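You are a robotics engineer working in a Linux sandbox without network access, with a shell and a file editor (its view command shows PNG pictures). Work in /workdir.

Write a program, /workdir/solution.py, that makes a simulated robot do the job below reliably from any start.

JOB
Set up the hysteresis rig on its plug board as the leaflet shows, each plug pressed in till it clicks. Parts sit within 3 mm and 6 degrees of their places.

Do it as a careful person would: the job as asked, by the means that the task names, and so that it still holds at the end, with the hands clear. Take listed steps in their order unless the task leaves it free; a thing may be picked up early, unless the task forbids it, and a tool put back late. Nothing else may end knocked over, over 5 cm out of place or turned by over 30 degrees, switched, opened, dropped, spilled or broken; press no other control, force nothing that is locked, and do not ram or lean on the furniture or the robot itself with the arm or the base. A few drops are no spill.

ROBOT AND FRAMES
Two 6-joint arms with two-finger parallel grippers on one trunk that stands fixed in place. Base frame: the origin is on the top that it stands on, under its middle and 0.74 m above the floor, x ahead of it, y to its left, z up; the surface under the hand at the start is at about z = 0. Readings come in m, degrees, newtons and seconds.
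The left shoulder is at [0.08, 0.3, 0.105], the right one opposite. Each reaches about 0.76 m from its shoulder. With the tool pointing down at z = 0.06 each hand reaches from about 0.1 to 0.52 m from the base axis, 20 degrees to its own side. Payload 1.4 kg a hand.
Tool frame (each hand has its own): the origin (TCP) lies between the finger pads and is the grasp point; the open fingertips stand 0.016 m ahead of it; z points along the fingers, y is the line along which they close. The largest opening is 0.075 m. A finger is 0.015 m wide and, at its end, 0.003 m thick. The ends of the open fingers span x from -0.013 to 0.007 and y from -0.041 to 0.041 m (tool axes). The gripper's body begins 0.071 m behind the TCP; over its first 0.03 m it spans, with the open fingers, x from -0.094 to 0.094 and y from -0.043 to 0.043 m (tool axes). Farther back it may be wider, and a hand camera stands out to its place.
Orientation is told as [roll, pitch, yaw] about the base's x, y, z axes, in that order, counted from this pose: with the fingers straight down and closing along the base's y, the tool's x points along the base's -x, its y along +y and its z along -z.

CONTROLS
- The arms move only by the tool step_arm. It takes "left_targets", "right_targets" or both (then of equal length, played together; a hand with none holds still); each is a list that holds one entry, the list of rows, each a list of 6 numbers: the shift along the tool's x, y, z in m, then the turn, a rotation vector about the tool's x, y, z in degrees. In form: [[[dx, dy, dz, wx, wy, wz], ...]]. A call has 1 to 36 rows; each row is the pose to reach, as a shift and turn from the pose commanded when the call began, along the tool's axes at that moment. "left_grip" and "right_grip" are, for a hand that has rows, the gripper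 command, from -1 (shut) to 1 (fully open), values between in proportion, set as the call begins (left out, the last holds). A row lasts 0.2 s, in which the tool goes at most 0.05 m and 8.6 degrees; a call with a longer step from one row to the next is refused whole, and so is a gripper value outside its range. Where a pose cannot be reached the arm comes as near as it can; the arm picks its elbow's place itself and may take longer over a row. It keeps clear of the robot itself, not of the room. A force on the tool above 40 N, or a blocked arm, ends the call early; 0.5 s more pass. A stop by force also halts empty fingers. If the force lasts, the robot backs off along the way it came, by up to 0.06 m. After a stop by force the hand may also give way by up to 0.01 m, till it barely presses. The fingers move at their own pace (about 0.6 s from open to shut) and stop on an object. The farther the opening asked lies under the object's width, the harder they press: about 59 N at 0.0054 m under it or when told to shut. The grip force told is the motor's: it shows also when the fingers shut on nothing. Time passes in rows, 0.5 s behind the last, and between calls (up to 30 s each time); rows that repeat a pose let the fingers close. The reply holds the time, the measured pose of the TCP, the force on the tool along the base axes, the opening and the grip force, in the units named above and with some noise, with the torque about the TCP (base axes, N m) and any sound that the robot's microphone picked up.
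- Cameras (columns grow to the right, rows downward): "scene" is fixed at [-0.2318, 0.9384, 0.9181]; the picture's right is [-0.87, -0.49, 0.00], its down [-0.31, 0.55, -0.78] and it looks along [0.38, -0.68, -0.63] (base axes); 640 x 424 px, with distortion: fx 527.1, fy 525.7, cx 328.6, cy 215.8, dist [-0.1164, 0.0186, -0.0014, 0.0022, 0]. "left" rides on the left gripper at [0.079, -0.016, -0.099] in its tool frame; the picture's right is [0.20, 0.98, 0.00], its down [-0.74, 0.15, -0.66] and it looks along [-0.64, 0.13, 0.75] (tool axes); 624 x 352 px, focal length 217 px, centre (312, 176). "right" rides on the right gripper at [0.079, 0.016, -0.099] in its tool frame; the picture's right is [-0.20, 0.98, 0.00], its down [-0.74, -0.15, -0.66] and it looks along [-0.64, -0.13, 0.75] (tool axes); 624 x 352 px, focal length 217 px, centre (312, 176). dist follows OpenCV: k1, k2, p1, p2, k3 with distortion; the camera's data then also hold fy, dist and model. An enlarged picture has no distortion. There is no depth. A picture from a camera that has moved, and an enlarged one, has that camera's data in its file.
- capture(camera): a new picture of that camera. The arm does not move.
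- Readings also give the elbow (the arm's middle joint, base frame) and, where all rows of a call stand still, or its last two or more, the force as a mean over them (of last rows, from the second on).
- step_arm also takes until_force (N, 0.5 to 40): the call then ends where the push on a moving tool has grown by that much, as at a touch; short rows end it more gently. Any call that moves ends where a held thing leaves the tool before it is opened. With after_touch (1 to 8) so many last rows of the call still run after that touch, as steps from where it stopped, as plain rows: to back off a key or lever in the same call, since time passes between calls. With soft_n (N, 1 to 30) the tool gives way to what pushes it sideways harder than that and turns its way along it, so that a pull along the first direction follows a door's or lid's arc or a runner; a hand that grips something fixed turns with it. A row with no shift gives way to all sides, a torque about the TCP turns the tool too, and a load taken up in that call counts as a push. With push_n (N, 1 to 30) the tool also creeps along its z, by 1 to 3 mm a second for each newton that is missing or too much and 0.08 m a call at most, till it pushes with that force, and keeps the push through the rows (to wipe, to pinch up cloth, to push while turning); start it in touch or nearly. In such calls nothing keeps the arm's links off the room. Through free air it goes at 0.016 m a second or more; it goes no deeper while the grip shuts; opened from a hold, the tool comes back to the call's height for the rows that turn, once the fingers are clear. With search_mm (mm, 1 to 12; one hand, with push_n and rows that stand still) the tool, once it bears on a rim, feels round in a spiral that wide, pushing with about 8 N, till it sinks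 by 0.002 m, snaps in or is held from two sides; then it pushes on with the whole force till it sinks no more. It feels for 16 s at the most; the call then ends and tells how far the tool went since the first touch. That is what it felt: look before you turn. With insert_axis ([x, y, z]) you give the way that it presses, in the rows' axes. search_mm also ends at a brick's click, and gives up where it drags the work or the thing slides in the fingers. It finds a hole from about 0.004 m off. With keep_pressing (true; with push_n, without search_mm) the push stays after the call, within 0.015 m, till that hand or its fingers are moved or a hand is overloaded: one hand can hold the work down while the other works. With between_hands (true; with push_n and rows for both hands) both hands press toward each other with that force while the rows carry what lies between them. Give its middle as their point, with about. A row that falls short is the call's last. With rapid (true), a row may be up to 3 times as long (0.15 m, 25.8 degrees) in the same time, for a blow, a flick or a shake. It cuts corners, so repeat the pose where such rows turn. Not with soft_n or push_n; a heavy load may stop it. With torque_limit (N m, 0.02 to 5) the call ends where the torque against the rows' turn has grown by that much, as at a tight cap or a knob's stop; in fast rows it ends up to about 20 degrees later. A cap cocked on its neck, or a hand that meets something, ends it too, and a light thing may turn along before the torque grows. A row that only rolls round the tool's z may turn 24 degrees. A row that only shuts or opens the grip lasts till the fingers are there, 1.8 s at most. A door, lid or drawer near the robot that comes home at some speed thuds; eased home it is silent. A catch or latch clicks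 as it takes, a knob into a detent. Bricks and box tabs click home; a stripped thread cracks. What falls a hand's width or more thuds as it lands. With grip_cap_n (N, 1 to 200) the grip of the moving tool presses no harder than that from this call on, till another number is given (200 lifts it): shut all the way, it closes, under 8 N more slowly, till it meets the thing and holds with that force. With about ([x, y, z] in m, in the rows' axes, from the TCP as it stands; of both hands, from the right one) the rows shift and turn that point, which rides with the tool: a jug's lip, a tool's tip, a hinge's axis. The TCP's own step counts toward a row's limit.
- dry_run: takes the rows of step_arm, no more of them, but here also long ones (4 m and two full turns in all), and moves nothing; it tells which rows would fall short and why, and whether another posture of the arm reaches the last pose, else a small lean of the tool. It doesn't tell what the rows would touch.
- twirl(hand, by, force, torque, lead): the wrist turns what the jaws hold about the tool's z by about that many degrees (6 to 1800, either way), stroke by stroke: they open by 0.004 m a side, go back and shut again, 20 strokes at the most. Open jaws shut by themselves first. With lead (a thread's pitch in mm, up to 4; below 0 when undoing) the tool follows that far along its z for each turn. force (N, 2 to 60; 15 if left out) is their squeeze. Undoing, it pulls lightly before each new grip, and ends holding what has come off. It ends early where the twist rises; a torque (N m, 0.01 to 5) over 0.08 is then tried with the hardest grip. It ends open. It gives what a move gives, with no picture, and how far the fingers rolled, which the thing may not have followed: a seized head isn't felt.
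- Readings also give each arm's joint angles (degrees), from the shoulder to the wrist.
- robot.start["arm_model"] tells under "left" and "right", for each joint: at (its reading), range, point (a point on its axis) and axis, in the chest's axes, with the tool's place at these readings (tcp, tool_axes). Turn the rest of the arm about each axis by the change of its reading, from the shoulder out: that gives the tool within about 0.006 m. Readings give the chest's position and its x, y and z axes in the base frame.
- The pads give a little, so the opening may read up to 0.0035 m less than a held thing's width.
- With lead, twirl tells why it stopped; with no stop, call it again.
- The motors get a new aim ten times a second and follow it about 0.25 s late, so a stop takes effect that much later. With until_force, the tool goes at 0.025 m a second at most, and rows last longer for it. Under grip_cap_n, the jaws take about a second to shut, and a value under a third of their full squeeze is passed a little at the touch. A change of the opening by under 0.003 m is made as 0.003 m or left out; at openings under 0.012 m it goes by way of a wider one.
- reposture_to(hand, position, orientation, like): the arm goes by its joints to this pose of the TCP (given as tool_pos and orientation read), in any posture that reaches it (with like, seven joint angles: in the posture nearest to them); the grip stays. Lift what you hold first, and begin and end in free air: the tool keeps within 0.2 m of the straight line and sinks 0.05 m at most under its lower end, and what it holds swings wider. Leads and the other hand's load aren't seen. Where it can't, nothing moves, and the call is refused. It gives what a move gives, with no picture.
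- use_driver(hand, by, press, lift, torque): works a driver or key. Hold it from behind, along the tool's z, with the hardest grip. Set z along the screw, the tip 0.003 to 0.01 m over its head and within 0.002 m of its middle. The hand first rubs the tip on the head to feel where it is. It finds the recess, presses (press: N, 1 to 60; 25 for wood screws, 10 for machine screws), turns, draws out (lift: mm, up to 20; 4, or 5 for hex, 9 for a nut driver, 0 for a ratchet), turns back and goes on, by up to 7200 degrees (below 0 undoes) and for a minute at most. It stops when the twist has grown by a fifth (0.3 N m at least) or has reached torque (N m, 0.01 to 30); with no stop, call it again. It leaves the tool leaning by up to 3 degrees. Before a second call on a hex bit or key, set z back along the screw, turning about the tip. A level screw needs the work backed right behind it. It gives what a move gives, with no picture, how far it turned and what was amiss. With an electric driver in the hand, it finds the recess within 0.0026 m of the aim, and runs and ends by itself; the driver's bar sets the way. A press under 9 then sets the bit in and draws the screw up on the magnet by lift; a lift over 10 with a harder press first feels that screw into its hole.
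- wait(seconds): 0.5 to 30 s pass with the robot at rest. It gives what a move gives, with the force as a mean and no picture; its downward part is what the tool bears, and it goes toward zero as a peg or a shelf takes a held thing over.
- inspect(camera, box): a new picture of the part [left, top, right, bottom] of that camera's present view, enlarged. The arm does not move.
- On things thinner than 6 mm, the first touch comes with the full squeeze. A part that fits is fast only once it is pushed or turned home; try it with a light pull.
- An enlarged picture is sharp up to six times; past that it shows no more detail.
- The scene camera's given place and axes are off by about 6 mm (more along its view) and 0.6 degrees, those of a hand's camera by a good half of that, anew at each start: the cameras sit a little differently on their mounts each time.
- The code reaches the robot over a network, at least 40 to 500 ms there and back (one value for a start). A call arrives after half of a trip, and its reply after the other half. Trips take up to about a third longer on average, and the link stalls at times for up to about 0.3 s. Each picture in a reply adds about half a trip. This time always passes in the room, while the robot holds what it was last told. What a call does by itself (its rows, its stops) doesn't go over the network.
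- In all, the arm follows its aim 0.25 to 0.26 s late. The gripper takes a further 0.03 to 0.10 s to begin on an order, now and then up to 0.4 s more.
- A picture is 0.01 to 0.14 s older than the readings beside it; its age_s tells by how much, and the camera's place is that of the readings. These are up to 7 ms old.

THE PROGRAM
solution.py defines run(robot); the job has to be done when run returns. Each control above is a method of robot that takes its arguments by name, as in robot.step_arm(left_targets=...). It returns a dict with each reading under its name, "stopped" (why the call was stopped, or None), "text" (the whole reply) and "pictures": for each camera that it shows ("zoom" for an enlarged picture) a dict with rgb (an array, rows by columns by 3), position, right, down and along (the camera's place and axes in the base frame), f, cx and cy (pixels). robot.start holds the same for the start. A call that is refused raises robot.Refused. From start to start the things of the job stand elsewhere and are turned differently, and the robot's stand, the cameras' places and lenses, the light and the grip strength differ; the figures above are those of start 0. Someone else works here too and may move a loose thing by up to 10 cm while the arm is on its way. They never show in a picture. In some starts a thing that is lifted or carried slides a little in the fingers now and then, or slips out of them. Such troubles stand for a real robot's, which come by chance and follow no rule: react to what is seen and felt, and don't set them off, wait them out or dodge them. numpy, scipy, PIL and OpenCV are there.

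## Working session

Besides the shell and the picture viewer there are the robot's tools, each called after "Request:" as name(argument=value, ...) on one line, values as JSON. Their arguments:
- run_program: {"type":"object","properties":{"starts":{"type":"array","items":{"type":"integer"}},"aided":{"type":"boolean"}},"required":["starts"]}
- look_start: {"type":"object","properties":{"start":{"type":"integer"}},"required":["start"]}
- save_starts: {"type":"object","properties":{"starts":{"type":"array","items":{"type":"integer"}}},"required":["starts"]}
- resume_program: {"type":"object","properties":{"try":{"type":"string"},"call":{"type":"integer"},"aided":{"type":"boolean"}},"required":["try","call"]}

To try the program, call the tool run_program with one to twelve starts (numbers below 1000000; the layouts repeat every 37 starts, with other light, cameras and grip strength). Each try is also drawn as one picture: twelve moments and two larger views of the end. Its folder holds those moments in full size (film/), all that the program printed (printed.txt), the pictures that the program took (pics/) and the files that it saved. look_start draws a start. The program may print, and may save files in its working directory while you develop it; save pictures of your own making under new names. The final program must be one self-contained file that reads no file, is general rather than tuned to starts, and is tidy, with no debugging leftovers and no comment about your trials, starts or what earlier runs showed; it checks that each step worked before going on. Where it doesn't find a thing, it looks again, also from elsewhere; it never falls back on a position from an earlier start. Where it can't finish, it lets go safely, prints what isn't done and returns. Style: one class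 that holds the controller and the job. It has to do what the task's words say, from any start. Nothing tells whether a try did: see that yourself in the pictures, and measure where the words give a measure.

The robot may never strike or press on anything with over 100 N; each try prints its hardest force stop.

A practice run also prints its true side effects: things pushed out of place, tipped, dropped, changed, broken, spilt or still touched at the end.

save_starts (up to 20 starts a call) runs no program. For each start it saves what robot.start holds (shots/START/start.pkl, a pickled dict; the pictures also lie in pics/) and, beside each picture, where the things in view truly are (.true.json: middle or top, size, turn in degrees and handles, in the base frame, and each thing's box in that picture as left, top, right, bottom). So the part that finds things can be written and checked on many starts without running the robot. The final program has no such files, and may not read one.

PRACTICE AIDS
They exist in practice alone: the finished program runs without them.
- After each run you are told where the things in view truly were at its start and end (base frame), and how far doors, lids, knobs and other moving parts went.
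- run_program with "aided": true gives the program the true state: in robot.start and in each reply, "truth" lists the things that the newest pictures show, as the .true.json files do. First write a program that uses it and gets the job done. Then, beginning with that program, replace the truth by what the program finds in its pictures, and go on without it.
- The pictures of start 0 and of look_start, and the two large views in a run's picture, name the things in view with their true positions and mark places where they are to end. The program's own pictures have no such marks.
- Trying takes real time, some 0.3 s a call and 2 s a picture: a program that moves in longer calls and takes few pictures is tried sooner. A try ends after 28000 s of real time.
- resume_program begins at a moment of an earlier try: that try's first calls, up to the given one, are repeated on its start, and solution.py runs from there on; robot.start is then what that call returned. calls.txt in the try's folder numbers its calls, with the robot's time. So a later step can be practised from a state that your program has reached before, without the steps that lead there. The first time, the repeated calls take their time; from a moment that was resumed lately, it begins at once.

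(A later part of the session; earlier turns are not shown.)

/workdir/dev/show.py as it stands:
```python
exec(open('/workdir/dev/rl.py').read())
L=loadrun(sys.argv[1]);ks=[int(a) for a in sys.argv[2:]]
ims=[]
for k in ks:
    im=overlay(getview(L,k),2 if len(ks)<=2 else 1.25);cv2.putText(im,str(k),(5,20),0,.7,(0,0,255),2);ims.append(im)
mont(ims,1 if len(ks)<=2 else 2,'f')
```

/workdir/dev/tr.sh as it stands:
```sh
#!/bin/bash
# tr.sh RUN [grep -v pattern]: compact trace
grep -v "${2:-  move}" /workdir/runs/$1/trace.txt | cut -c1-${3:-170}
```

```bash
cd /workdir && chmod +x dev/tr.sh; for s in 1 5; do echo == $s; dev/tr.sh 017_start$s XXX | sed -n '/ pick /,$p' | head -90; done
```

```text
== 1
81 pick core hand=left cost=4.6 tool=[410 131  64] z[ 0.5 -0.2 -0.9] x[-0.8  0.3 -0.5] width=0.02 gap=0.007 on=None
98   move r 11  [ 2.  -0.   1.1  0.2 -0.   0.2] F [-0.2  0.4 -1.7] w18.6  
102   move l 13  [-2.2 -0.8  1.4  0.2  0.4 -0.3] F [-2.6  1.5 -2.1] w33.8  
102  fit 54  core 0.75 n108 c1.00 [ 0.8  0.5  0.3 -0.2 -0.1  0.1]
103   move l 3  [-0.8 -0.   0.8  0.   0.1 -0.1] F [0.1 0.2 0.9] w33.8  
103  fit 55  core 0.69 n109 c1.00 [ 0.5  0.5  0.1 -0.  -0.1 -0.1]
105   move l 2  [-0.6  1.2  0.4  0.2  0.2  0.1] F [-1.2 -0.3  0.6] w33.8  
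106   move l 4 T [ 0.7  0.1 -0.6  0.1 -0.   0. ] F [ 3.  -1.7 -0.3] w33.8  
107   move l 1 T [ 0.4 -0.1 -0.7  0.2  0.2  0. ] F [-2.5  1.8  0.5] w19.8  
107  fit 56  core 0.65 n59 c1.00 [-0.7 -0.5  0.9 -0.   0.2 -0.2]
109   move l 4  [-5.   2.6 -6.7  1.   1.9  0.1] F [ 0.  -0.8 -5.5] w19.8  
109 TROUBLE the arm fell short
110   move l 1 T [-4.9  2.6 -6.6  1.   1.9  0.1] F [-0.4  0.2 -5.4] w19.8  
114   move l 16  [ 1.9  1.  -1.2 -0.1  0.1  0.2] F [ 1.  -1.  -2.4] w19.8  
116   move l 7  [-4.8 -0.6 -1.7  0.4  1.  -0.1] F [-1.9 -2.  -6. ] w19.8  
121   move l 16  [-4.5 -6.5 -4.5 -1.7  0.9 -0.1] F [-0.4  0.8 -5.3] w19.8  
121 TROUBLE the arm fell short
== 5
75 pick core hand=left cost=2.77 tool=[430 334  30] z[ 0.2  0.1 -1. ] x[-0.8 -0.5 -0.3] width=0.02 gap=0.007 on=None
91   move r 11  [ 2.4 -0.  -1.7  0.4 -0.3  0.2] F [ 2.1  0.5 -1.6] w18.8  
94   move l 12  [ 0.1 -0.3  1.4 -0.1 -0.  -0.4] F [-1.9  0.3  0.5] w33.6  
94  fit 54  core 0.88 n113 c1.00 [ 0.8 -0.7  0.4  0.1 -0.  -0. ]
96   move l 3  [-0.7 -0.9  0.9 -0.3  0.2 -0.1] F [-0.4  0.5  1.3] w33.6  
96  fit 55  core 0.74 n110 c1.00 [-0.6  1.   0.4 -0.1  0.1  0.3]
97   move l 2  [-0.7  0.1 -0.5  0.2  0.1 -0.1] F [-4.4  0.1 -0.3] w33.6  
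99   move l 4 T [-1.  -0.9  0.6  0.2  0.   0. ] F [0.5 0.2 0.9] w33.6  
100   move l 1 T [-0.8 -1.  -0.2  0.1  0.1  0.1] F [-2.  -0.6  2.1] w19.7  
100  fit 56  core 0.63 n84 c0.83 [-2.2  1.8  0.1  0.3  0.   4.2]
101   move l 4  [-2.2 -0.9 -4.5  0.1  0.7  0.1] F [ 0.8 -0.5 -5. ] w19.7  
101  fit 57 held(0.03) core 0.61 n72 c1.00 [ 1.7 -1.2  1.   1.1 -1.   0.7]
101 place core cost=1.38 on=board goal=True pose=[404  14  26] z[0. 0. 1.] x[ 0. -1.  0.] tool=[404  17  47] z[-0.  -0.2 -1. ] x[-0.   1.  -0.2]
107   move l 21  [-0.6  2.3 -0.8  0.5 -0.1  0.2] F [-0.1  0.4 -2.1] w19.7  
107  fit 58 held(0.03) core 0.56 n65 c1.00 [ 0.3 -0.   0.  -0.3 -0.1  0.4]
107  fit 58  board 0.88 n219 c1.00 [ 1.9  0.   1.6 -0.4  0.1  0.1]
109   move l 5  [-0.9  1.1 -1.5  0.2  0.3  0.3] F [ 0.7 -0.5  0.3] w19.7  
109  fit 59 held(-0.02) core 0.59 n73 c1.00 [ 0.5  0.  -0.  -0.3 -0.1  0.7]
109  fit 59  board 0.85 n221 c0.80 [ 0.4 -1.1  1.6 -0.4  0.  -0.2]
109 line up distance=1.57 angle=0.985
111   move l 5  [-1.   1.3 -1.2  0.3  0.3  0. ] F [ 5.9 -2.3  3.8] w19.7  
111  fit 60 held(-0.01) core 0.60 n74 c1.00 [ 0.3  0.  -0.  -0.1 -0.1  0.5]
111  fit 60  board 0.86 n218 c1.00 [-0.3 -0.6  1.6 -0.4  0.1 -0. ]
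111 line up distance=0.809 angle=0.446
114   move l 5  [-0.9  0.6 -1.   0.1  0.3  0. ] F [ 3.6 -2.2  0.4] w19.7  
115   move l 4 T [-1.5  1.6  7.6  0.   0.2  0. ] F [ 3.6 -1.3 12. ] w19.7  
115 feel height=4 lag=7.6
118   move l 13 T [-1.2  0.6  7.5  0.1 -0.6  0.5] F [ 3.5 -1.6 12.2] w19.7  
118 ring height=4 lag=7.5
122   move l 13 T [-0.8  2.1  7.3  0.2 -0.6  0.7] F [ 2.5 -2.7 13.9] w19.7  
122 ring height=4 lag=7.3
122  fit 61 held(0.01) core 0.57 n80 c1.00 [ 0.4  1.2 -1.4  0.3  0.4  1. ]
122  fit 61  board 0.85 n211 c1.00 [ 0.8  1.2 -0.  -0.3  0.3  0.2]
122 rim error=0.19 off=[-0.9 -2.2 11.8  0.3  0.4  1.4]
124   move l 3  [ 0.   0.4 -3.1  0.3 -0.  -0. ] F [-1.2 -0.2 -4.6] w19.7  
124  fit 62 held(-0.01) core 0.62 n77 c1.00 [-0.  -0.7  1.  -1.4 -0.  -0.1]
124  fit 62  board 0.87 n223 c1.00 [-0.1 -0.8  2.5 -0.5  0.1 -0.1]
126   move l 5  [-1.7 -0.4  0.  -0.1  0.1  0.2] F [ 2.  -0.5 -2.3] w19.7  
126  fit 63 held(-0.03) core 0.62 n78 c1.00 [ 0.1 -0.1  0.1 -0.5 -0.1  0.1]
126  fit 63  board 0.88 n219 c1.00 [-0.2 -0.4  2.1 -0.4  0.  -0.1]
126 line up distance=0.625 angle=0.62
128   move l 5  [-1.2 -0.2 -0.9 -0.1  0.3 -0.1] F [ 2.2 -2.3 -2.1] w19.7  
129   move l 4 T [-0.8  0.7  7.3 -0.2 -0.  -0. ] F [ 3.9 -2.  12.1] w19.7  
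129 feel height=4 lag=7.27
132   move l 13 T [-0.5  0.4  7.3 -0.1 -0.3  0.4] F [ 2.5 -2.3 11.3] w19.7  
132 ring height=4 lag=7.27
136   move l 13 T [ 0.3 -0.5  7.  -0.1 -0.4  0.2] F [-1.   1.4  9.9] w19.7  
136 ring height=4 lag=6.97
136  fit 64 held(-0.00) core 0.62 n76 c1.00 [-0.2  0.3 -0.3 -0.9 -0.2 -0.3]
136  fit 64  board 0.87 n217 c1.00 [-0.4  0.3 -0.  -0.3  0.2  0. ]
136 rim error=-0.792 off=[ 2.2 -0.6 12.8  0.6 -1.2 -0.1]
137   move l 3  [ 0.2 -1.3 -0.3 -0.3 -0.2 -0.2] F [-5.   4.8 -4.2] w19.7  
137  fit 65 held(0.05) core 0.55 n80 c1.00 [ 0.2 -0.   0.1  0.   0.1  0.2]
137  fit 65  board 0.88 n221 c1.00 [ 0.4  0.   1.7 -0.4  0.   0. ]
139   move l 5  [-0.6 -0.7 -0.9 -0.1  0.1  0.1] F [ 2.3 -1.9 -2.4] w19.7  
139  fit 66 held(0.04) core 0.55 n81 c1.00 [-0.   0.   0.1 -0.  -0.1  0. ]
139  fit 66  board 0.87 n218 c1.00 [ 0.3 -0.2  2.  -0.4 -0.  -0. ]
139 line up distance=0.347 angle=0.0395
141   move l 5  [ 0.   0.4 -0.   0.   0.2  0.1] F [ 2.2 -3.  -1.4] w19.7  
143   move l 4 T [ 0.3 -0.1  6.5 -0.3 -0.2 -0. ] F [ 2.4 -1.6  8.8] w19.7  
143 feel height=4 lag=6.55
146   move l 13 T [ 2.8 -0.5  6.5 -0.3 -0.9  0.5] F [1.6 0.  6.7] w19.7  
146 ring height=4 lag=6.55
149   move l 13 T [ 2.9 -1.   6.5 -0.2 -0.8  0.5] F [ 1.7 -1.5  7.3] w19.7  
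149 ring height=4 lag=6.55
149  fit 67 held(-0.02) core 0.63 n112 c1.00 [-0.4  2.2 -2.8 -0.1  0.3  0.2]
149  fit 67  board 0.86 n217 c1.00 [-0.4  0.4  0.3 -0.3  0.2 -0. ]
149 rim error=2.55 off=[ 0.5  1.8  9.5  0.6 -0.3  0.7]
151   move l 3  [ 1.5 -0.3  1.   0.  -0.4  0.1] F [-4.5  4.  -4.1] w19.7  
151  fit 68 held(0.03) core 0.58 n76 c1.00 [ 0.1 -2.   2.4 -0.9 -0.2 -0.3]
151  fit 68  board 0.90 n222 c1.00 [ 0.  -0.6  1.6 -0.4  0.1 -0.1]
153   move l 5  [-0.1 -0.  -0.7  0.1  0.  -0.1] F [ 5.2 -3.4  0.9] w19.7  
153  fit 69 held(-0.01) core 0.64 n100 c1.00 [-0.  -0.2  0.  -0.6 -0.  -0. ]
153  fit 69  board 0.87 n216 c1.00 [ 0.1 -0.   2.1 -0.4 -0.  -0. ]
153 line up distance=0.732 angle=0.602
155   move l 5  [ 0.1 -0.4 -0.5 -0.   0.2 -0. ] F [ 5.2 -3.9 -1.6] w19.7  
156   move l 4 T [-0.3  0.5  8.2 -0.3 -0.3  0.1] F [ 3.3 -2.6 12.2] w19.7  
156 feel height=4 lag=8.24
160   move l 13 T [ 0.1  1.1  8.1 -0.2 -0.3  0.4] F [ 3.1 -3.6 11. ] w19.7  
160 ring height=4 lag=8.14
163   move l 13 T [ 1.3 -0.1  7.6 -0.3 -1.   0.1] F [-4.8  3.8  7.3] w19.7  
163 ring height=4 lag=7.64
163  fit 70 held(-0.02) core 0.66 n97 c1.00 [ 0.1  0.3 -0.4 -1.2  0.1  0. ]
163  fit 70  board 0.88 n221 c1.00 [-0.1  0.7  0.1 -0.3  0.3  0.1]
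163 rim error=-1.58 off=[ 2.3  0.7 13.6  0.9 -1.7 -0. ]
165   move l 3  [ 0.5  0.3  0.5 -0.3 -0.2 -0.1] F [-3.7  3.2 -5. ] w19.7  
165 TROUBLE the ferrite core does not go in
165   move l 1 T [ 0.4  0.2  0.4 -0.2 -0.2 -0. ] F [-4.1  3.2 -4.2] w19.7  
167   move l 4  [-0.4  1.5 -1.9  0.6  0.2 -0.4] F [ 2.4 -1.3 -3.5] w19.7  
171   move l 20  [ 1.7 -1.1 -0.3 -0.2 -0.3 -0.3] F [ 0.6  1.3 -1.4] w19.7  
```

```bash
cd /workdir && python dev/show.py 017_start5 56 60 61 64 67 70
```

```text
(no output)
```

View /workdir/viz/f.png

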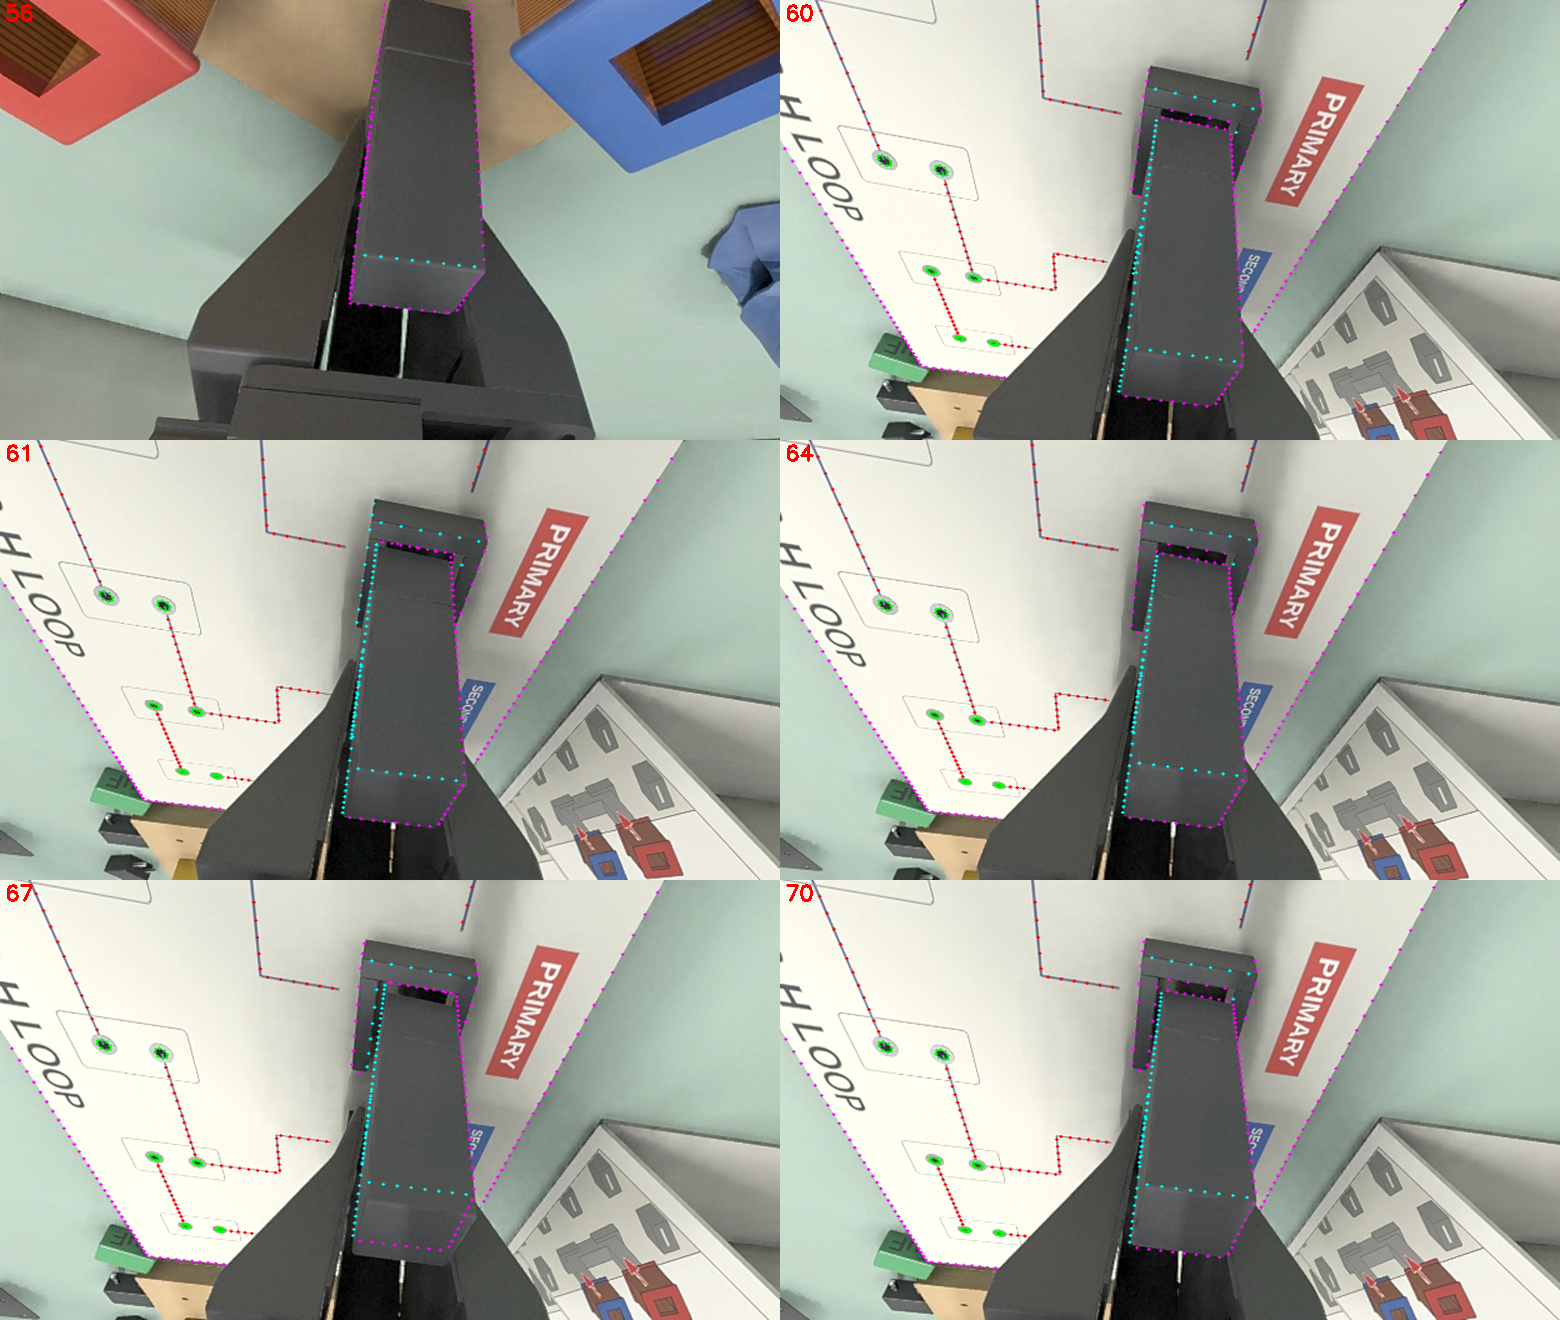

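```bash
cd /workdir && for s in 2 6; do echo == $s; dev/tr.sh 017_start$s '  move\|fit.* board\|parts' | sed -n '/ pick /,$p' | head -120; done
```

```text
== 2
79 pick core hand=left cost=2.62 tool=[261 381  34] z[ 0.  -0.1 -1. ] x[-0.1  1.  -0.1] width=0.02 gap=0.007 on=None
103  fit 54  core 0.78 n125 c1.00 [ 2.5 -0.7  0.6 -0.  -0.1 -0.1]
104  fit 55  core 0.79 n122 c1.00 [ 0.4  0.   0.1  0.1 -0.1  0. ]
108  fit 56  core 0.69 n69 c1.00 [ 2.5  0.1 -0.1  0.1 -0.1  1.2]
110  fit 57 held(-0.01) core 0.77 n72 c1.00 [-0.9 -0.  -0.1 -0.   0.   0.4]
110 place core cost=1.36 on=board goal=True pose=[332  60  26] z[0. 0. 1.] x[0.1 1.  0. ] tool=[332  61  52] z[-0.  -0.1 -1. ] x[ 0.1  1.  -0.1]
114  fit 58 held(-0.05) core 0.69 n72 c1.00 [ 0.1  0.1 -0.1  0.2 -0.   0.1]
116  fit 59 held(-0.01) core 0.67 n72 c1.00 [ 0.  -0.   0.1 -0.1 -0.1  0. ]
116 line up distance=0.657 angle=0.19
119 feel height=4 lag=1.18
120 feel height=0 lag=0.171
124  fit 60  core 0.68 n116 c1.00 [ 0.2 -0.1 -0.5  0.   0.  -0. ]
124 placed core on=board goal=True clicked=False miss=[-0.  -0.2 -0.5  0.  -0.  -0. ]
124 pick red hand=left cost=2.06 tool=[409 416  40] z[ 0.1  0.2 -1. ] x[-0.6 -0.7 -0.2] width=0.043 gap=0.007 on=None
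130  fit 61  red 0.78 n146 c1.00 [ 1.2  2.8 -0.9  1.4 -2.1  0.5]
132  fit 62  red 0.77 n132 c1.00 [ 0.7  0.8  0.1 -0.2  0.1 -0.1]
136  fit 63  red 0.64 n120 c0.75 [-0.3  1.3 -0.1  0.   0.2  0.5]
138  fit 64 held(0.01) red 0.64 n123 c0.71 [ 0.1 -0.1 -0.  -0.1 -0.1 -0.1]
138 place red cost=1.03 on=board goal=True pose=[337  93  66] z[0. 0. 1.] x[0.1 1.  0. ] tool=[335  93  79] z[ 0.3 -0.  -1. ] x[-1.   0.1 -0.3]
142  fit 65 held(-0.04) red 0.65 n115 c0.65 [-0.6 -0.1 -1.5 -0.2 -1.3  0. ]
142  fit 65  core 0.77 n123 c1.00 [ 0.5 -0.  -0.2  0.  -0.   0.2]
144  fit 66 held(-0.02) red 0.62 n125 c0.75 [ 0.2  0.  -0.1 -0.1 -0.4 -0. ]
144  fit 66  core 0.78 n120 c1.00 [ 0.4  0.  -0.2 -0.  -0.1  0.1]
144 line up distance=0.363 angle=0.347
148 feel height=42 lag=-0.249
149 feel height=31.5 lag=-0.845
151 feel height=21 lag=-0.747
152 feel height=10.5 lag=0.745
154 feel height=0 lag=0.729
157  fit 67  red 0.76 n130 c1.00 [-0.1 -0.2 -0.  -0.9  0.1  0.5]
157 placed red on=board goal=True clicked=False miss=[-0.2  0.  -0.   0.   0.9  0.5]
157 pick blue hand=left cost=2.12 tool=[326 338  40] z[ 0.2  0.1 -1. ] x[-0.9 -0.4 -0.3] width=0.043 gap=0.007 on=None
161  fit 68  blue 0.75 n132 c1.00 [ 2.5  1.7 -0.7 -0.  -0.1  0.2]
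163  fit 69  blue 0.75 n132 c1.00 [ 0.4  0.4 -0.7  0.2  0.  -0.2]
167  fit 70  blue 0.62 n125 c0.78 [ 1.2  0.5 -0.3 -0.3 -0.3 -0.4]
169  fit 71 held(-0.03) blue 0.64 n115 c0.70 [ 0.   0.3 -0.1  0.2  0.   0.2]
169 place blue cost=1.08 on=board goal=True pose=[331  26  66] z[0. 0. 1.] x[0.1 1.  0. ] tool=[330  25  79] z[ 0.3 -0.  -1. ] x[-1.   0.1 -0.3]
173  fit 72 held(0.05) blue 0.55 n126 c0.81 [-1.1 -0.5 -1.5 -0.5  0.6 -0. ]
173  fit 72  core 0.78 n93 c1.00 [ 0.1 -0.2 -0.2  0.  -0.5  0. ]
175  fit 73 held(0.04) blue 0.57 n126 c0.81 [ 0.2 -0.  -0.2 -0.1  0.2 -0.1]
175  fit 73  core 0.76 n82 c1.00 [ 0.2 -0.3 -0.1 -0.  -0.4 -0. ]
175 line up distance=0.885 angle=0.142
179 feel height=42 lag=-0.532
180 feel height=31.5 lag=0.0836
181 feel height=21 lag=-0.209
183 feel height=10.5 lag=-0.516
184 feel height=0 lag=0.468
188  fit 74  blue 0.73 n131 c1.00 [ 0.3 -0.3 -0.5  0.9 -0.3 -0.4]
188 placed blue on=board goal=True clicked=False miss=[-0.3 -0.3 -0.5 -0.2 -0.9 -0.4]
188 pick yoke hand=left cost=2.63 tool=[194 352  29] z[ 0.2  0.4 -0.9] x[ 0.3 -0.9 -0.3] width=0.02 gap=0.007 on=None
193 TROUBLE the arm fell short
269 check core share=0.705 count=88
269 check red share=0.936 count=358
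269 check blue share=0.969 count=446
269 pick yoke hand=left cost=4.63 tool=[194 352  29] z[ 0.2  0.4 -0.9] x[ 0.3 -0.9 -0.3] width=0.02 gap=0.007 on=None
287  fit 129  yoke 0.67 n118 c1.00 [-1.4 -2.3  0.4 -0.9  0.6 -0.1]
288  fit 130  yoke 0.63 n113 c1.00 [ 0.2  0.2  0.2 -0.3  0.3  0.3]
292  fit 131  yoke 0.60 n88 c1.00 [-0.4 -0.4 -0.2  0.1 -0.1 -0.5]
294  fit 132 held(-0.01) yoke 0.66 n82 c1.00 [ 0.   0.  -0.  -0.   0.  -0.2]
294 place yoke cost=1.56 on=board goal=True pose=[332  61  96] z[0. 0. 1.] x[0.1 1.  0. ] tool=[332  63 113] z[-0.  -0.4 -0.9] x[ 0.1  0.9 -0.4]
301  fit 133 held(0.04) yoke 0.61 n88 c1.00 [ 0.  -0.  -0.1 -0.3 -0.2  0. ]
301  fit 133  core 0.54 n13 c1.00 [ 0.2  0.1 -0.   0.   0.1  0.1]
303  fit 134 held(-0.05) yoke 0.65 n73 c1.00 [-0.2 -0.   0.   0.2  0.2 -0.2]
303  fit 134  core 0.54 n11 c0.00 [ 0.  -0.3  0.   0.   0.1 -0.4]
303 line up distance=0.361 angle=0.356
307 feel height=0 lag=5.42
310 ring height=0 lag=5.52
313 ring height=0 lag=5.12
313  fit 135 held(0.05) yoke 0.56 n75 c0.90 [-0.4 -0.3  0.6  0.8 -0.  -0.6]
313  fit 135  core 0.44 n10 c0.00 [ 0.1  1.1 -0.1 -0.1 -0.  -0.1]
313 rim error=0.14 off=[-3.2 -0.2  6.9 -0.5 -0.5 -0.6]
315  fit 136 held(-0.01) yoke 0.64 n74 c1.00 [ 0.3  0.4 -0.5  1.4 -0.   0.6]
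315  fit 136  core 0.59 n12 c1.00 [ 0.2  0.2 -0.  -0.   0.2  0.1]
318  fit 137 held(-0.00) yoke 0.63 n73 c1.00 [ 0.   0.  -0.   0.3 -0.   0.1]
318  fit 137  core 0.43 n7 c0.00 [ 0.1 -0.   0.   0.   0.1 -0.4]
318 line up distance=1.6 angle=0.967
320  fit 138 held(0.02) yoke 0.64 n74 c1.00 [ 0.1  0.  -0.1  0.2  0.   0.1]
320  fit 138  core 0.59 n12 c1.00 [ 0.   0.3 -0.  -0.   0.1 -0.4]
320 line up distance=0.413 angle=0.254
324 feel height=0 lag=5.67
327 ring height=0 lag=5.07
330 ring height=0 lag=5.37
330  fit 139 held(0.05) yoke 0.57 n75 c1.00 [-0.   0.   0.1  1.7 -0.2 -0.1]
330  fit 139  core 0.39 n11 c0.00 [ 0.1  1.1 -0.1 -0.1  0.   0.1]
330 rim error=0.402 off=[-1.3 -1.2  6.6 -0.6 -1.1 -0.6]
332  fit 140 held(-0.03) yoke 0.60 n77 c1.00 [ 0.   0.  -0.1  0.7  0.   0.2]
332  fit 140  core 0.57 n16 c1.00 [ 0.4  0.2 -0.  -0.   0.1  0.1]
335  fit 141 held(0.02) yoke 0.61 n77 c1.00 [-0.  -0.  -0.   0.1 -0.   0. ]
335  fit 141  core 0.32 n8 c0.00 [ 0.1  0.3  0.  -0.   0.  -0. ]
335 line up distance=2.34 angle=0.508
337  fit 142 held(-0.00) yoke 0.59 n75 c1.00 [ 0.1 -0.  -0.1 -0.1 -0.1  0. ]
337  fit 142  core 0.54 n10 c0.00 [ 0.4 -0.7  0.1  0.1  0.1 -0.2]
337 line up distance=1.03 angle=0.401
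341 feel height=0 lag=5.71
344 ring height=0 lag=5.71
347 ring height=0 lag=5.81
347  fit 143 held(0.07) yoke 0.54 n75 c1.00 [-0.2 -0.2  0.5  0.4 -0.1 -0.4]
347  fit 143  core 0.59 n11 c1.00 [ 0.2  0.5 -0.  -0.   0.2 -0.2]
347 rim error=-0.831 off=[-3.7 -1.2  7.8 -0.7  0.5 -0.4]
349  fit 144 held(0.00) yoke 0.56 n75 c1.00 [ 0.1  0.1 -0.2 -0.1  0.   0. ]
349  fit 144  core 0.55 n21 c1.00 [ 0.3  0.2 -0.   0.   0.1  0.1]
352  fit 145 held(-0.01) yoke 0.62 n74 c1.00 [ 0.1  0.3 -0.4  0.8 -0.1  0.2]
352  fit 145  core 0.49 n13 c0.00 [ 0.1 -0.7  0.1  0.1  0.1 -0.6]
352 line up distance=2.72 angle=1.37
354  fit 146 held(-0.01) yoke 0.62 n74 c1.00 [ 0.1 -0.  -0.   0.1  0.   0.2]
354  fit 146  core 0.50 n12 c1.00 [ 0.2  0.3 -0.  -0.   0.2  0. ]
354 line up distance=1.02 angle=0.511
358 feel height=0 lag=0.223
362  fit 147  yoke 0.70 n132 c1.00 [ 0.6 -0.   0.1  0.1 -0.1  0.2]
362 placed yoke on=board goal=True clicked=False miss=[ 0.  -0.6  0.  -0.1 -0.1  0.2]
376 check core share=0.778 count=9
376 check red share=0.682 count=44
376 check blue share=0.958 count=48
376 check yoke share=0.955 count=44
== 6
79 pick core hand=left cost=2.83 tool=[440 355  30] z[ 0.2 -0.1 -1. ] x[-0.9  0.4 -0.3] width=0.02 gap=0.007 on=None
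103  fit 54  core 0.72 n117 c1.00 [ 0.6  0.7  0.  -0.1 -0.1 -0. ]
105  fit 55  core 0.75 n111 c1.00 [-0.9 -0.3  0.1 -0.3  0.1  0. ]
108  fit 56  core 0.65 n63 c1.00 [ 0.   1.4  0.5 -0.  -0.   2.3]
110  fit 57 held(-0.05) core 0.65 n72 c1.00 [ 0.2 -1.3  1.  -0.  -1.4  0.6]
110 place core cost=1.9 on=board goal=True pose=[427  42  26] z[0. 0. 1.] x[-0. -1.  0.] tool=[427  45  46] z[-0.  -0.2 -1. ] x[ 0.   1.  -0.2]
115  fit 58 held(0.09) core 0.53 n58 c1.00 [ 0.1 -0.1  0.2 -0.1  0.   0.3]
117  fit 59 held(-0.00) core 0.58 n72 c1.00 [ 0.2 -0.  -0.2 -0.2 -0.1  0.1]
117 line up distance=0.629 angle=0.389
121 feel height=4 lag=7.57
124 ring height=4 lag=-2.43
125 feel height=0 lag=1.07
129  fit 60  core 0.73 n110 c1.00 [-0.4 -0.  -0.3  0.   0.  -0.5]
129 placed core on=board goal=True clicked=False miss=[ 0.  -0.4 -0.3 -0.   0.  -0.5]
129 pick red hand=left cost=2.16 tool=[346 255  39] z[-0.1 -0.4 -0.9] x[-0.2 -0.9  0.4] width=0.043 gap=0.007 on=None
136  fit 61  red 0.77 n90 c1.00 [-0.7  0.9  1.7 -0.1  0.   0.3]
137  fit 62  red 0.77 n86 c1.00 [ 0.1 -1.8  0.5 -0.6  0.1 -0.3]
141  fit 63  red 0.66 n78 c1.00 [-0.  -0.2 -0.3 -0.1  0.1  0.2]
143  fit 64 held(-0.00) red 0.65 n80 c1.00 [ 0.  -0.  -0.  -0.1  0.1  0.2]
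143 place red cost=1.11 on=board goal=True pose=[431  77  66] z[0. 0. 1.] x[-1.  0.  0.] tool=[431  78  78] z[-0.  -0.4 -0.9] x[-0.  -0.9  0.4]
146  fit 65 held(0.00) red 0.64 n81 c1.00 [-0.1  0.  -0.   0.   0.1  0.1]
146  fit 65  core 0.81 n43 c0.88 [-0.2 -0.5 -0.   0.   0.  -0.4]
148  fit 66 held(-0.00) red 0.65 n80 c1.00 [-0.   0.  -0.   0.   0.   0.1]
148  fit 66  core 0.80 n41 c1.00 [-0.3 -0.4  0.   0.  -0.1 -0.4]
148 line up distance=0.303 angle=0.205
152 feel height=42 lag=1.63
154 feel height=31.5 lag=1.84
155 feel height=21 lag=2.54
156 feel height=10.5 lag=1.55
158 feel height=0 lag=1.65
162  fit 67  red 0.89 n66 c1.00 [ 0.6  0.1  0.3 -0.1  0.2 -0.5]
162 placed red on=board goal=True clicked=False miss=[-0.6 -0.2  0.3  0.1 -0.2 -0.5]
162 pick blue hand=left cost=2.86 tool=[416 430  38] z[ 0.2  0.1 -1. ] x[-0.5 -0.9 -0.2] width=0.043 gap=0.007 on=None
166  fit 68  blue 0.72 n151 c1.00 [-0.   3.2 -0.8 -0.3 -0.3  0.6]
167  fit 69  blue 0.71 n139 c1.00 [-0.2 -0.2 -0.5  0.   0.3  0. ]
172  fit 70  blue 0.58 n125 c0.62 [ 1.   0.3  0.3  0.3 -0.1  0.3]
174  fit 71 held(0.00) blue 0.61 n124 c0.62 [-0. -0. -0. -0.  0. -0.]
174 place blue cost=1.87 on=board goal=True pose=[429   9  66] z[0. 0. 1.] x[0. 1. 0.] tool=[427   8  78] z[ 0.4 -0.  -0.9] x[-0.9  0.  -0.4]
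178  fit 72 held(0.01) blue 0.50 n123 c0.32 [ 0.   0.1  0.   0.  -0.1  0.1]
178  fit 72  core 0.81 n94 c1.00 [-0.4 -0.5 -0.1  0.1 -0.2 -0.6]
180  fit 73 held(0.00) blue 0.53 n123 c0.36 [ 0.   0.   0.   0.1 -0.   0. ]
180  fit 73  core 0.81 n83 c1.00 [-0.5 -0.5 -0.2 -0.  -0.5 -0.7]
180 line up distance=1.1 angle=0.357
184 feel height=42 lag=4.84
188 ring height=42 lag=0.837
189 feel height=31.5 lag=-0.16
191 feel height=21 lag=-1.25
192 feel height=10.5 lag=-0.143
194 feel height=0 lag=-0.537
197  fit 74  blue 0.67 n124 c1.00 [ 0.2 -0.6 -1.6  0.7 -0.2 -1. ]
197 placed blue on=board goal=True clicked=False miss=[-0.6 -0.2 -1.6 -0.2 -0.7 -1. ]
197 pick yoke hand=left cost=3.93 tool=[301 360  31] z[ 0.3  0.4 -0.9] x[-0.5 -0.7 -0.5] width=0.02 gap=0.007 on=None
201  fit 75  yoke 0.69 n120 c1.00 [-1.   0.5 -0.7 -0.3  0.3  0.3]
203  fit 76  yoke 0.64 n120 c1.00 [ 0.4  0.1  0.2 -0.1  0.2 -0.1]
207  fit 77  yoke 0.60 n76 c1.00 [-0.2  0.3  0.1 -0.   0.  -0. ]
209  fit 78 held(0.00) yoke 0.62 n75 c1.00 [ 0.1 -0.   0.  -0.1  0.2 -0. ]
209 place yoke cost=2.36 on=board goal=True pose=[429  42  96] z[0. 0. 1.] x[0. 1. 0.] tool=[429  44 112] z[-0.  -0.5 -0.9] x[ 0.   0.9 -0.5]
215  fit 79 held(0.00) yoke 0.65 n76 c1.00 [ 0.  0.  0. -0. -0. -0.]
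215  fit 79  core 0.45 n16 c1.00 [-0.6  0.   0.  -0.  -0.3  0.1]
217  fit 80 held(-0.02) yoke 0.63 n75 c1.00 [ 0.   0.  -0.  -0.1  0.1  0. ]
217  fit 80  core 0.34 n4 c0.00 [-0.4  0.2 -0.  -0.  -0.3  0.3]
217 line up distance=1.09 angle=0.225
221 feel height=0 lag=0.505
224  fit 81  yoke 0.71 n119 c1.00 [-0.7 -0.3  0.4  0.4 -0.5  0.1]
224 placed yoke on=board goal=True clicked=False miss=[-0.2  0.7  0.4 -0.4 -0.4  0.1]
239 check core share=1 count=7
239 check red share=0.706 count=51
239 check blue share=0.68 count=50
239 check yoke share=0.917 count=60
```

```bash
cd /workdir && python dev/show.py 017_start2 131 134 135 143 146 147
```

```text
(no output)
```

View /workdir/viz/f.png

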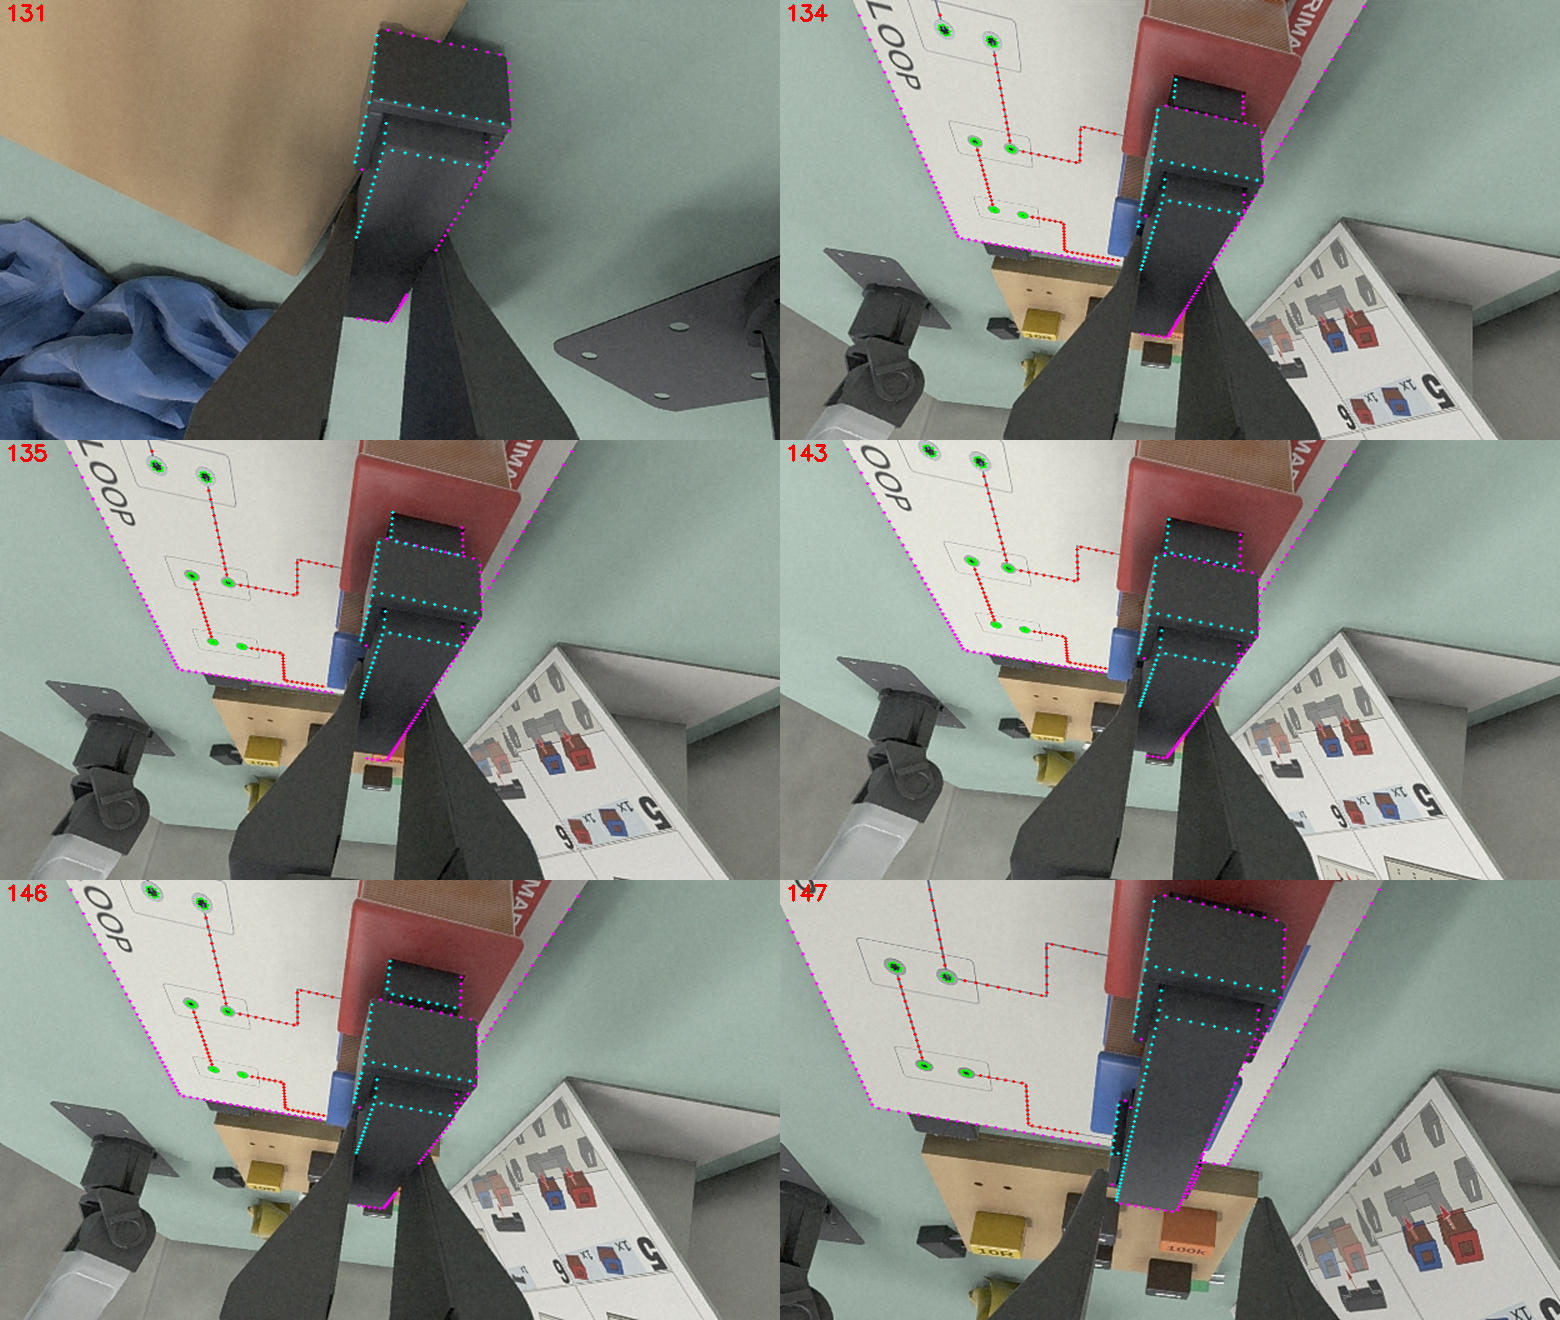

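```bash
cd /workdir && dev/tr.sh 017_start2 'parts\|core 0' | sed -n '/^188 pick/,/^194/p;/^294 place/,$p' | head -90; sed -n '/^30[0-9]\.\|^29[0-9]\./p' runs/017_start2/calls.txt | head -0; grep -n " 30[1-7]\.[0-9] s" runs/017_start2/calls.txt; grep -n " 1[01][0-9]\.[0-9] s" runs/017_start5/calls.txt
```

```text
188 pick yoke hand=left cost=2.63 tool=[194 352  29] z[ 0.2  0.4 -0.9] x[ 0.3 -0.9 -0.3] width=0.02 gap=0.007 on=None
193   move l 18  [ 9.7 -4.6  7.3 -0.5  0.1 -3.9] F [ 1.4 -0.4  0.3] w33.7  left hand out of reach, approached as far as the arm can: row 17 (row 17: the arm would meet th
193 TROUBLE the arm fell short
196   move l 12  [13.3 -5.3  5.8 -0.   0.2 -3.2] F [-1.5 -1.4 -2.3] w18.7  
198   move l 7  [-0.9 -1.2 -0.6  0.   0.3  0.1] F [1.6 1.5 2.6] w18.7  
202   move l 16  [ 1.2 -0.5  0.  -0.5 -0.1 -0.1] F [-1.7  0.4 -2.6] w18.7  
205   move l 9  [-0.1 -0.6 -0.8 -0.4  0.1  0.1] F [-3.1  1.1 -1.4] w18.7  
209   move l 11  [ 1.1  1.3  2.   0.  -0.4 -0. ] F [ 1.1 -0.4  0.7] w18.7  
214   move l 20  [-1.7  2.1 -1.2  0.3 -0.1 -0.5] F [ 2.4 -0.7  1.6] w18.7  
219   move l 18  [-0.2 -1.5 -2.9  0.3  0.9 -0.6] F [ 1.  -1.6  1.5] w18.7  
222   move l 12  [ 3.3  1.2 -0.1 -0.1 -0.5  0.4] F [-2.3  3.  -3.4] w18.7  
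227   move l 15  [ 0.3 -0.3 -1.2  0.4  0.4  0. ] F [-2.6 -2.  -2.6] w18.7  
231   move l 13  [-0.3 -1.5  0.8 -0.6  0.4  0.5] F [1.5 0.8 0.7] w18.7  
234   move l 11  [ 2.6 -1.9  0.1 -0.3 -0.7  0.1] F [ 0.4 -1.8 -2.3] w18.7  
236   move r 7  [-1.  -0.3 -0.6 -0.1 -0.1 -0. ] F [-1.9  1.9 -3. ] w19.1  
240   move r 16  [-0.9  0.4 -1.2  0.3 -0.  -0.1] F [1.1 0.3 1.6] w19.1  
244   move r 9  [-0.1  1.6  0.2  0.2 -0.3  0.1] F [-4.7 -1.3 -3.7] w19.1  
247   move r 11  [ 0.4  0.3  2.1  0.1 -0.5 -0.1] F [2.1 1.3 1.1] w19.1  
252   move r 20  [-0.1 -1.2 -1.2 -0.4 -0.   0.5] F [-1.4 -1.8 -1.8] w19.1  
257   move r 18  [-1.4  0.6 -2.3 -0.4  0.5  0.7] F [1.7 0.5 1. ] w19.1  
261   move r 12  [ 0.6 -0.9  1.1  0.2 -0.3 -0.1] F [-1.4 -2.7 -2. ] w19.1  
265   move r 15  [ 1.2 -1.  -1.2 -0.1  0.2 -0.1] F [ 0.3  1.  -0.5] w19.1  
269   move r 13  [-1.8  0.6  1.3  0.5  0.2 -0.3] F [-0.4  0.6  1.1] w19.1  
269 check core share=0.705 count=88
269 check red share=0.936 count=358
269 check blue share=0.969 count=446
269 pick yoke hand=left cost=4.63 tool=[194 352  29] z[ 0.2  0.4 -0.9] x[ 0.3 -0.9 -0.3] width=0.02 gap=0.007 on=None
284   move r 11  [ 0.3  1.2  0.4  0.2 -0.3 -0.1] F [ 1.9 -0.5  1.8] w19.1  
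287   move l 12  [-2.3  0.2 -0.2 -0.3  0.  -0.4] F [0.  1.6 2.1] w33.7  
287  fit 129  yoke 0.67 n118 c1.00 [-1.4 -2.3  0.4 -0.9  0.6 -0.1]
288   move l 3  [-1.8  2.2  0.   0.5  0.1  0.1] F [ 1.1 -1.5  0.9] w33.7  
288  fit 130  yoke 0.63 n113 c1.00 [ 0.2  0.2  0.2 -0.3  0.3  0.3]
290   move l 2  [-1.2  1.3 -0.3  0.3 -0.1  0. ] F [ 0.5 -0.8  1.4] w33.7  
291   move l 4 T [-1.   0.9  0.4  0.4  0.   0.2] F [ 0.2 -1.8  1.6] w33.7  
292   move l 1 T [-0.3  0.7  0.2 -0.1  0.  -0.3] F [-2.6 -0.4  5.3] w19.6  
292  fit 131  yoke 0.60 n88 c1.00 [-0.4 -0.4 -0.2  0.1 -0.1 -0.5]
294   move l 4  [-1.9 -0.5 -1.6 -0.3  0.3 -0.3] F [-1.   0.1 -3.7] w19.6  
294  fit 132 held(-0.01) yoke 0.66 n82 c1.00 [ 0.   0.  -0.  -0.   0.  -0.2]
294 place yoke cost=1.56 on=board goal=True pose=[332  61  96] z[0. 0. 1.] x[0.1 1.  0. ] tool=[332  63 113] z[-0.  -0.4 -0.9] x[ 0.1  0.9 -0.4]
294 place yoke cost=1.56 on=board goal=True pose=[332  61  96] z[0. 0. 1.] x[0.1 1.  0. ] tool=[332  63 113] z[-0.  -0.4 -0.9] x[ 0.1  0.9 -0.4]
301   move l 29  [-1.1  3.  -0.1  0.6  0.1  0.3] F [-3.2  2.4 -3.5] w19.6  
301   move l 29  [-1.1  3.  -0.1  0.6  0.1  0.3] F [-3.2  2.4 -3.5] w19.6  
301  fit 133 held(0.04) yoke 0.61 n88 c1.00 [ 0.  -0.  -0.1 -0.3 -0.2  0. ]
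301  fit 133 held(0.04) yoke 0.61 n88 c1.00 [ 0.  -0.  -0.1 -0.3 -0.2  0. ]
301  fit 133  board 0.90 n196 c1.00 [ 1.9 -1.6  0.5  0.1 -0.1 -0.1]
301  fit 133  board 0.90 n196 c1.00 [ 1.9 -1.6  0.5  0.1 -0.1 -0.1]
303   move l 5  [-0.2  1.1  0.9  0.1  0.5  0.1] F [-0.2  1.5  0.2] w19.6  
303   move l 5  [-0.2  1.1  0.9  0.1  0.5  0.1] F [-0.2  1.5  0.2] w19.6  
303  fit 134 held(-0.05) yoke 0.65 n73 c1.00 [-0.2 -0.   0.   0.2  0.2 -0.2]
303  fit 134 held(-0.05) yoke 0.65 n73 c1.00 [-0.2 -0.   0.   0.2  0.2 -0.2]
303  fit 134  board 0.89 n194 c1.00 [ 1.1 -0.6  0.3  0.1 -0.1 -0. ]
303  fit 134  board 0.89 n194 c1.00 [ 1.1 -0.6  0.3  0.1 -0.1 -0. ]
303 line up distance=0.361 angle=0.356
303 line up distance=0.361 angle=0.356
305   move l 5  [-0.5  0.5 -0.2 -0.   0.6  0.3] F [ 2.5 -1.3  0.4] w19.6  
305   move l 5  [-0.5  0.5 -0.2 -0.   0.6  0.3] F [ 2.5 -1.3  0.4] w19.6  
307   move l 4 T [-0.4  0.6  5.4 -0.  -0.3  0.2] F [ 1.  -1.7 12.8] w19.6  
307   move l 4 T [-0.4  0.6  5.4 -0.  -0.3  0.2] F [ 1.  -1.7 12.8] w19.6  
307 feel height=0 lag=5.42
307 feel height=0 lag=5.42
310   move l 13 T [ 0.4  0.7  5.5 -0.3 -0.6  0.3] F [ 2.  -1.3 12.6] w19.6  
310   move l 13 T [ 0.4  0.7  5.5 -0.3 -0.6  0.3] F [ 2.  -1.3 12.6] w19.6  
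310 ring height=0 lag=5.52
310 ring height=0 lag=5.52
313   move l 13 T [ 0.2  0.2  5.1 -0.2 -0.5  0.3] F [-3.1  2.   9. ] w19.6  
313   move l 13 T [ 0.2  0.2  5.1 -0.2 -0.5  0.3] F [-3.1  2.   9. ] w19.6  
313 ring height=0 lag=5.12
313 ring height=0 lag=5.12
313  fit 135 held(0.05) yoke 0.56 n75 c0.90 [-0.4 -0.3  0.6  0.8 -0.  -0.6]
313  fit 135 held(0.05) yoke 0.56 n75 c0.90 [-0.4 -0.3  0.6  0.8 -0.  -0.6]
313  fit 135  board 0.91 n187 c0.83 [ 0.5 -0.  -0.6  0.2  0.  -0. ]
313  fit 135  board 0.91 n187 c0.83 [ 0.5 -0.  -0.6  0.2  0.  -0. ]
313 rim error=0.14 off=[-3.2 -0.2  6.9 -0.5 -0.5 -0.6]
313 rim error=0.14 off=[-3.2 -0.2  6.9 -0.5 -0.5 -0.6]
315   move l 3  [ 0.4  1.  -1.3  0.3 -0.3 -0.1] F [-1.7  0.6 -4.3] w19.6  
315   move l 3  [ 0.4  1.  -1.3  0.3 -0.3 -0.1] F [-1.7  0.6 -4.3] w19.6  
315  fit 136 held(-0.01) yoke 0.64 n74 c1.00 [ 0.3  0.4 -0.5  1.4 -0.   0.6]
315  fit 136 held(-0.01) yoke 0.64 n74 c1.00 [ 0.3  0.4 -0.5  1.4 -0.   0.6]
315  fit 136  board 0.90 n194 c1.00 [ 1.5  0.9  0.9  0.1 -0.1  0.3]
315  fit 136  board 0.90 n194 c1.00 [ 1.5  0.9  0.9  0.1 -0.1  0.3]
318   move l 5  [-1.3  0.1 -0.6  0.3  0.4  0.1] F [ 3.3 -0.2 -0.6] w19.6  
318   move l 5  [-1.3  0.1 -0.6  0.3  0.4  0.1] F [ 3.3 -0.2 -0.6] w19.6  
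318  fit 137 held(-0.00) yoke 0.63 n73 c1.00 [ 0.   0.  -0.   0.3 -0.   0.1]
318  fit 137 held(-0.00) yoke 0.63 n73 c1.00 [ 0.   0.  -0.   0.3 -0.   0.1]
318  fit 137  board 0.92 n192 c1.00 [-0.1 -0.6  0.9  0.  -0.2 -0.1]
318  fit 137  board 0.92 n192 c1.00 [-0.1 -0.6  0.9  0.  -0.2 -0.1]
318 line up distance=1.6 angle=0.967
318 line up distance=1.6 angle=0.967
320   move l 5  [-0.8 -0.2  0.9 -0.1  0.4  0.2] F [ 0.   0.3 -0.1] w19.6  
320   move l 5  [-0.8 -0.2  0.9 -0.1  0.4  0.2] F [ 0.   0.3 -0.1] w19.6  
233:233 301.0 s inspect
234:234 303.1 s step_arm
235:235 303.3 s inspect
236:236 305.4 s step_arm
237:237 306.8 s step_arm
85:85 101.2 s step_arm
86:86 101.2 s inspect
87:87 106.7 s step_arm
88:88 106.7 s inspect
89:89 109.0 s step_arm
90:90 109.1 s inspect
91:91 111.3 s step_arm
92:92 111.4 s inspect
93:93 113.7 s step_arm
94:94 115.1 s step_arm
95:95 118.3 s step_arm
```

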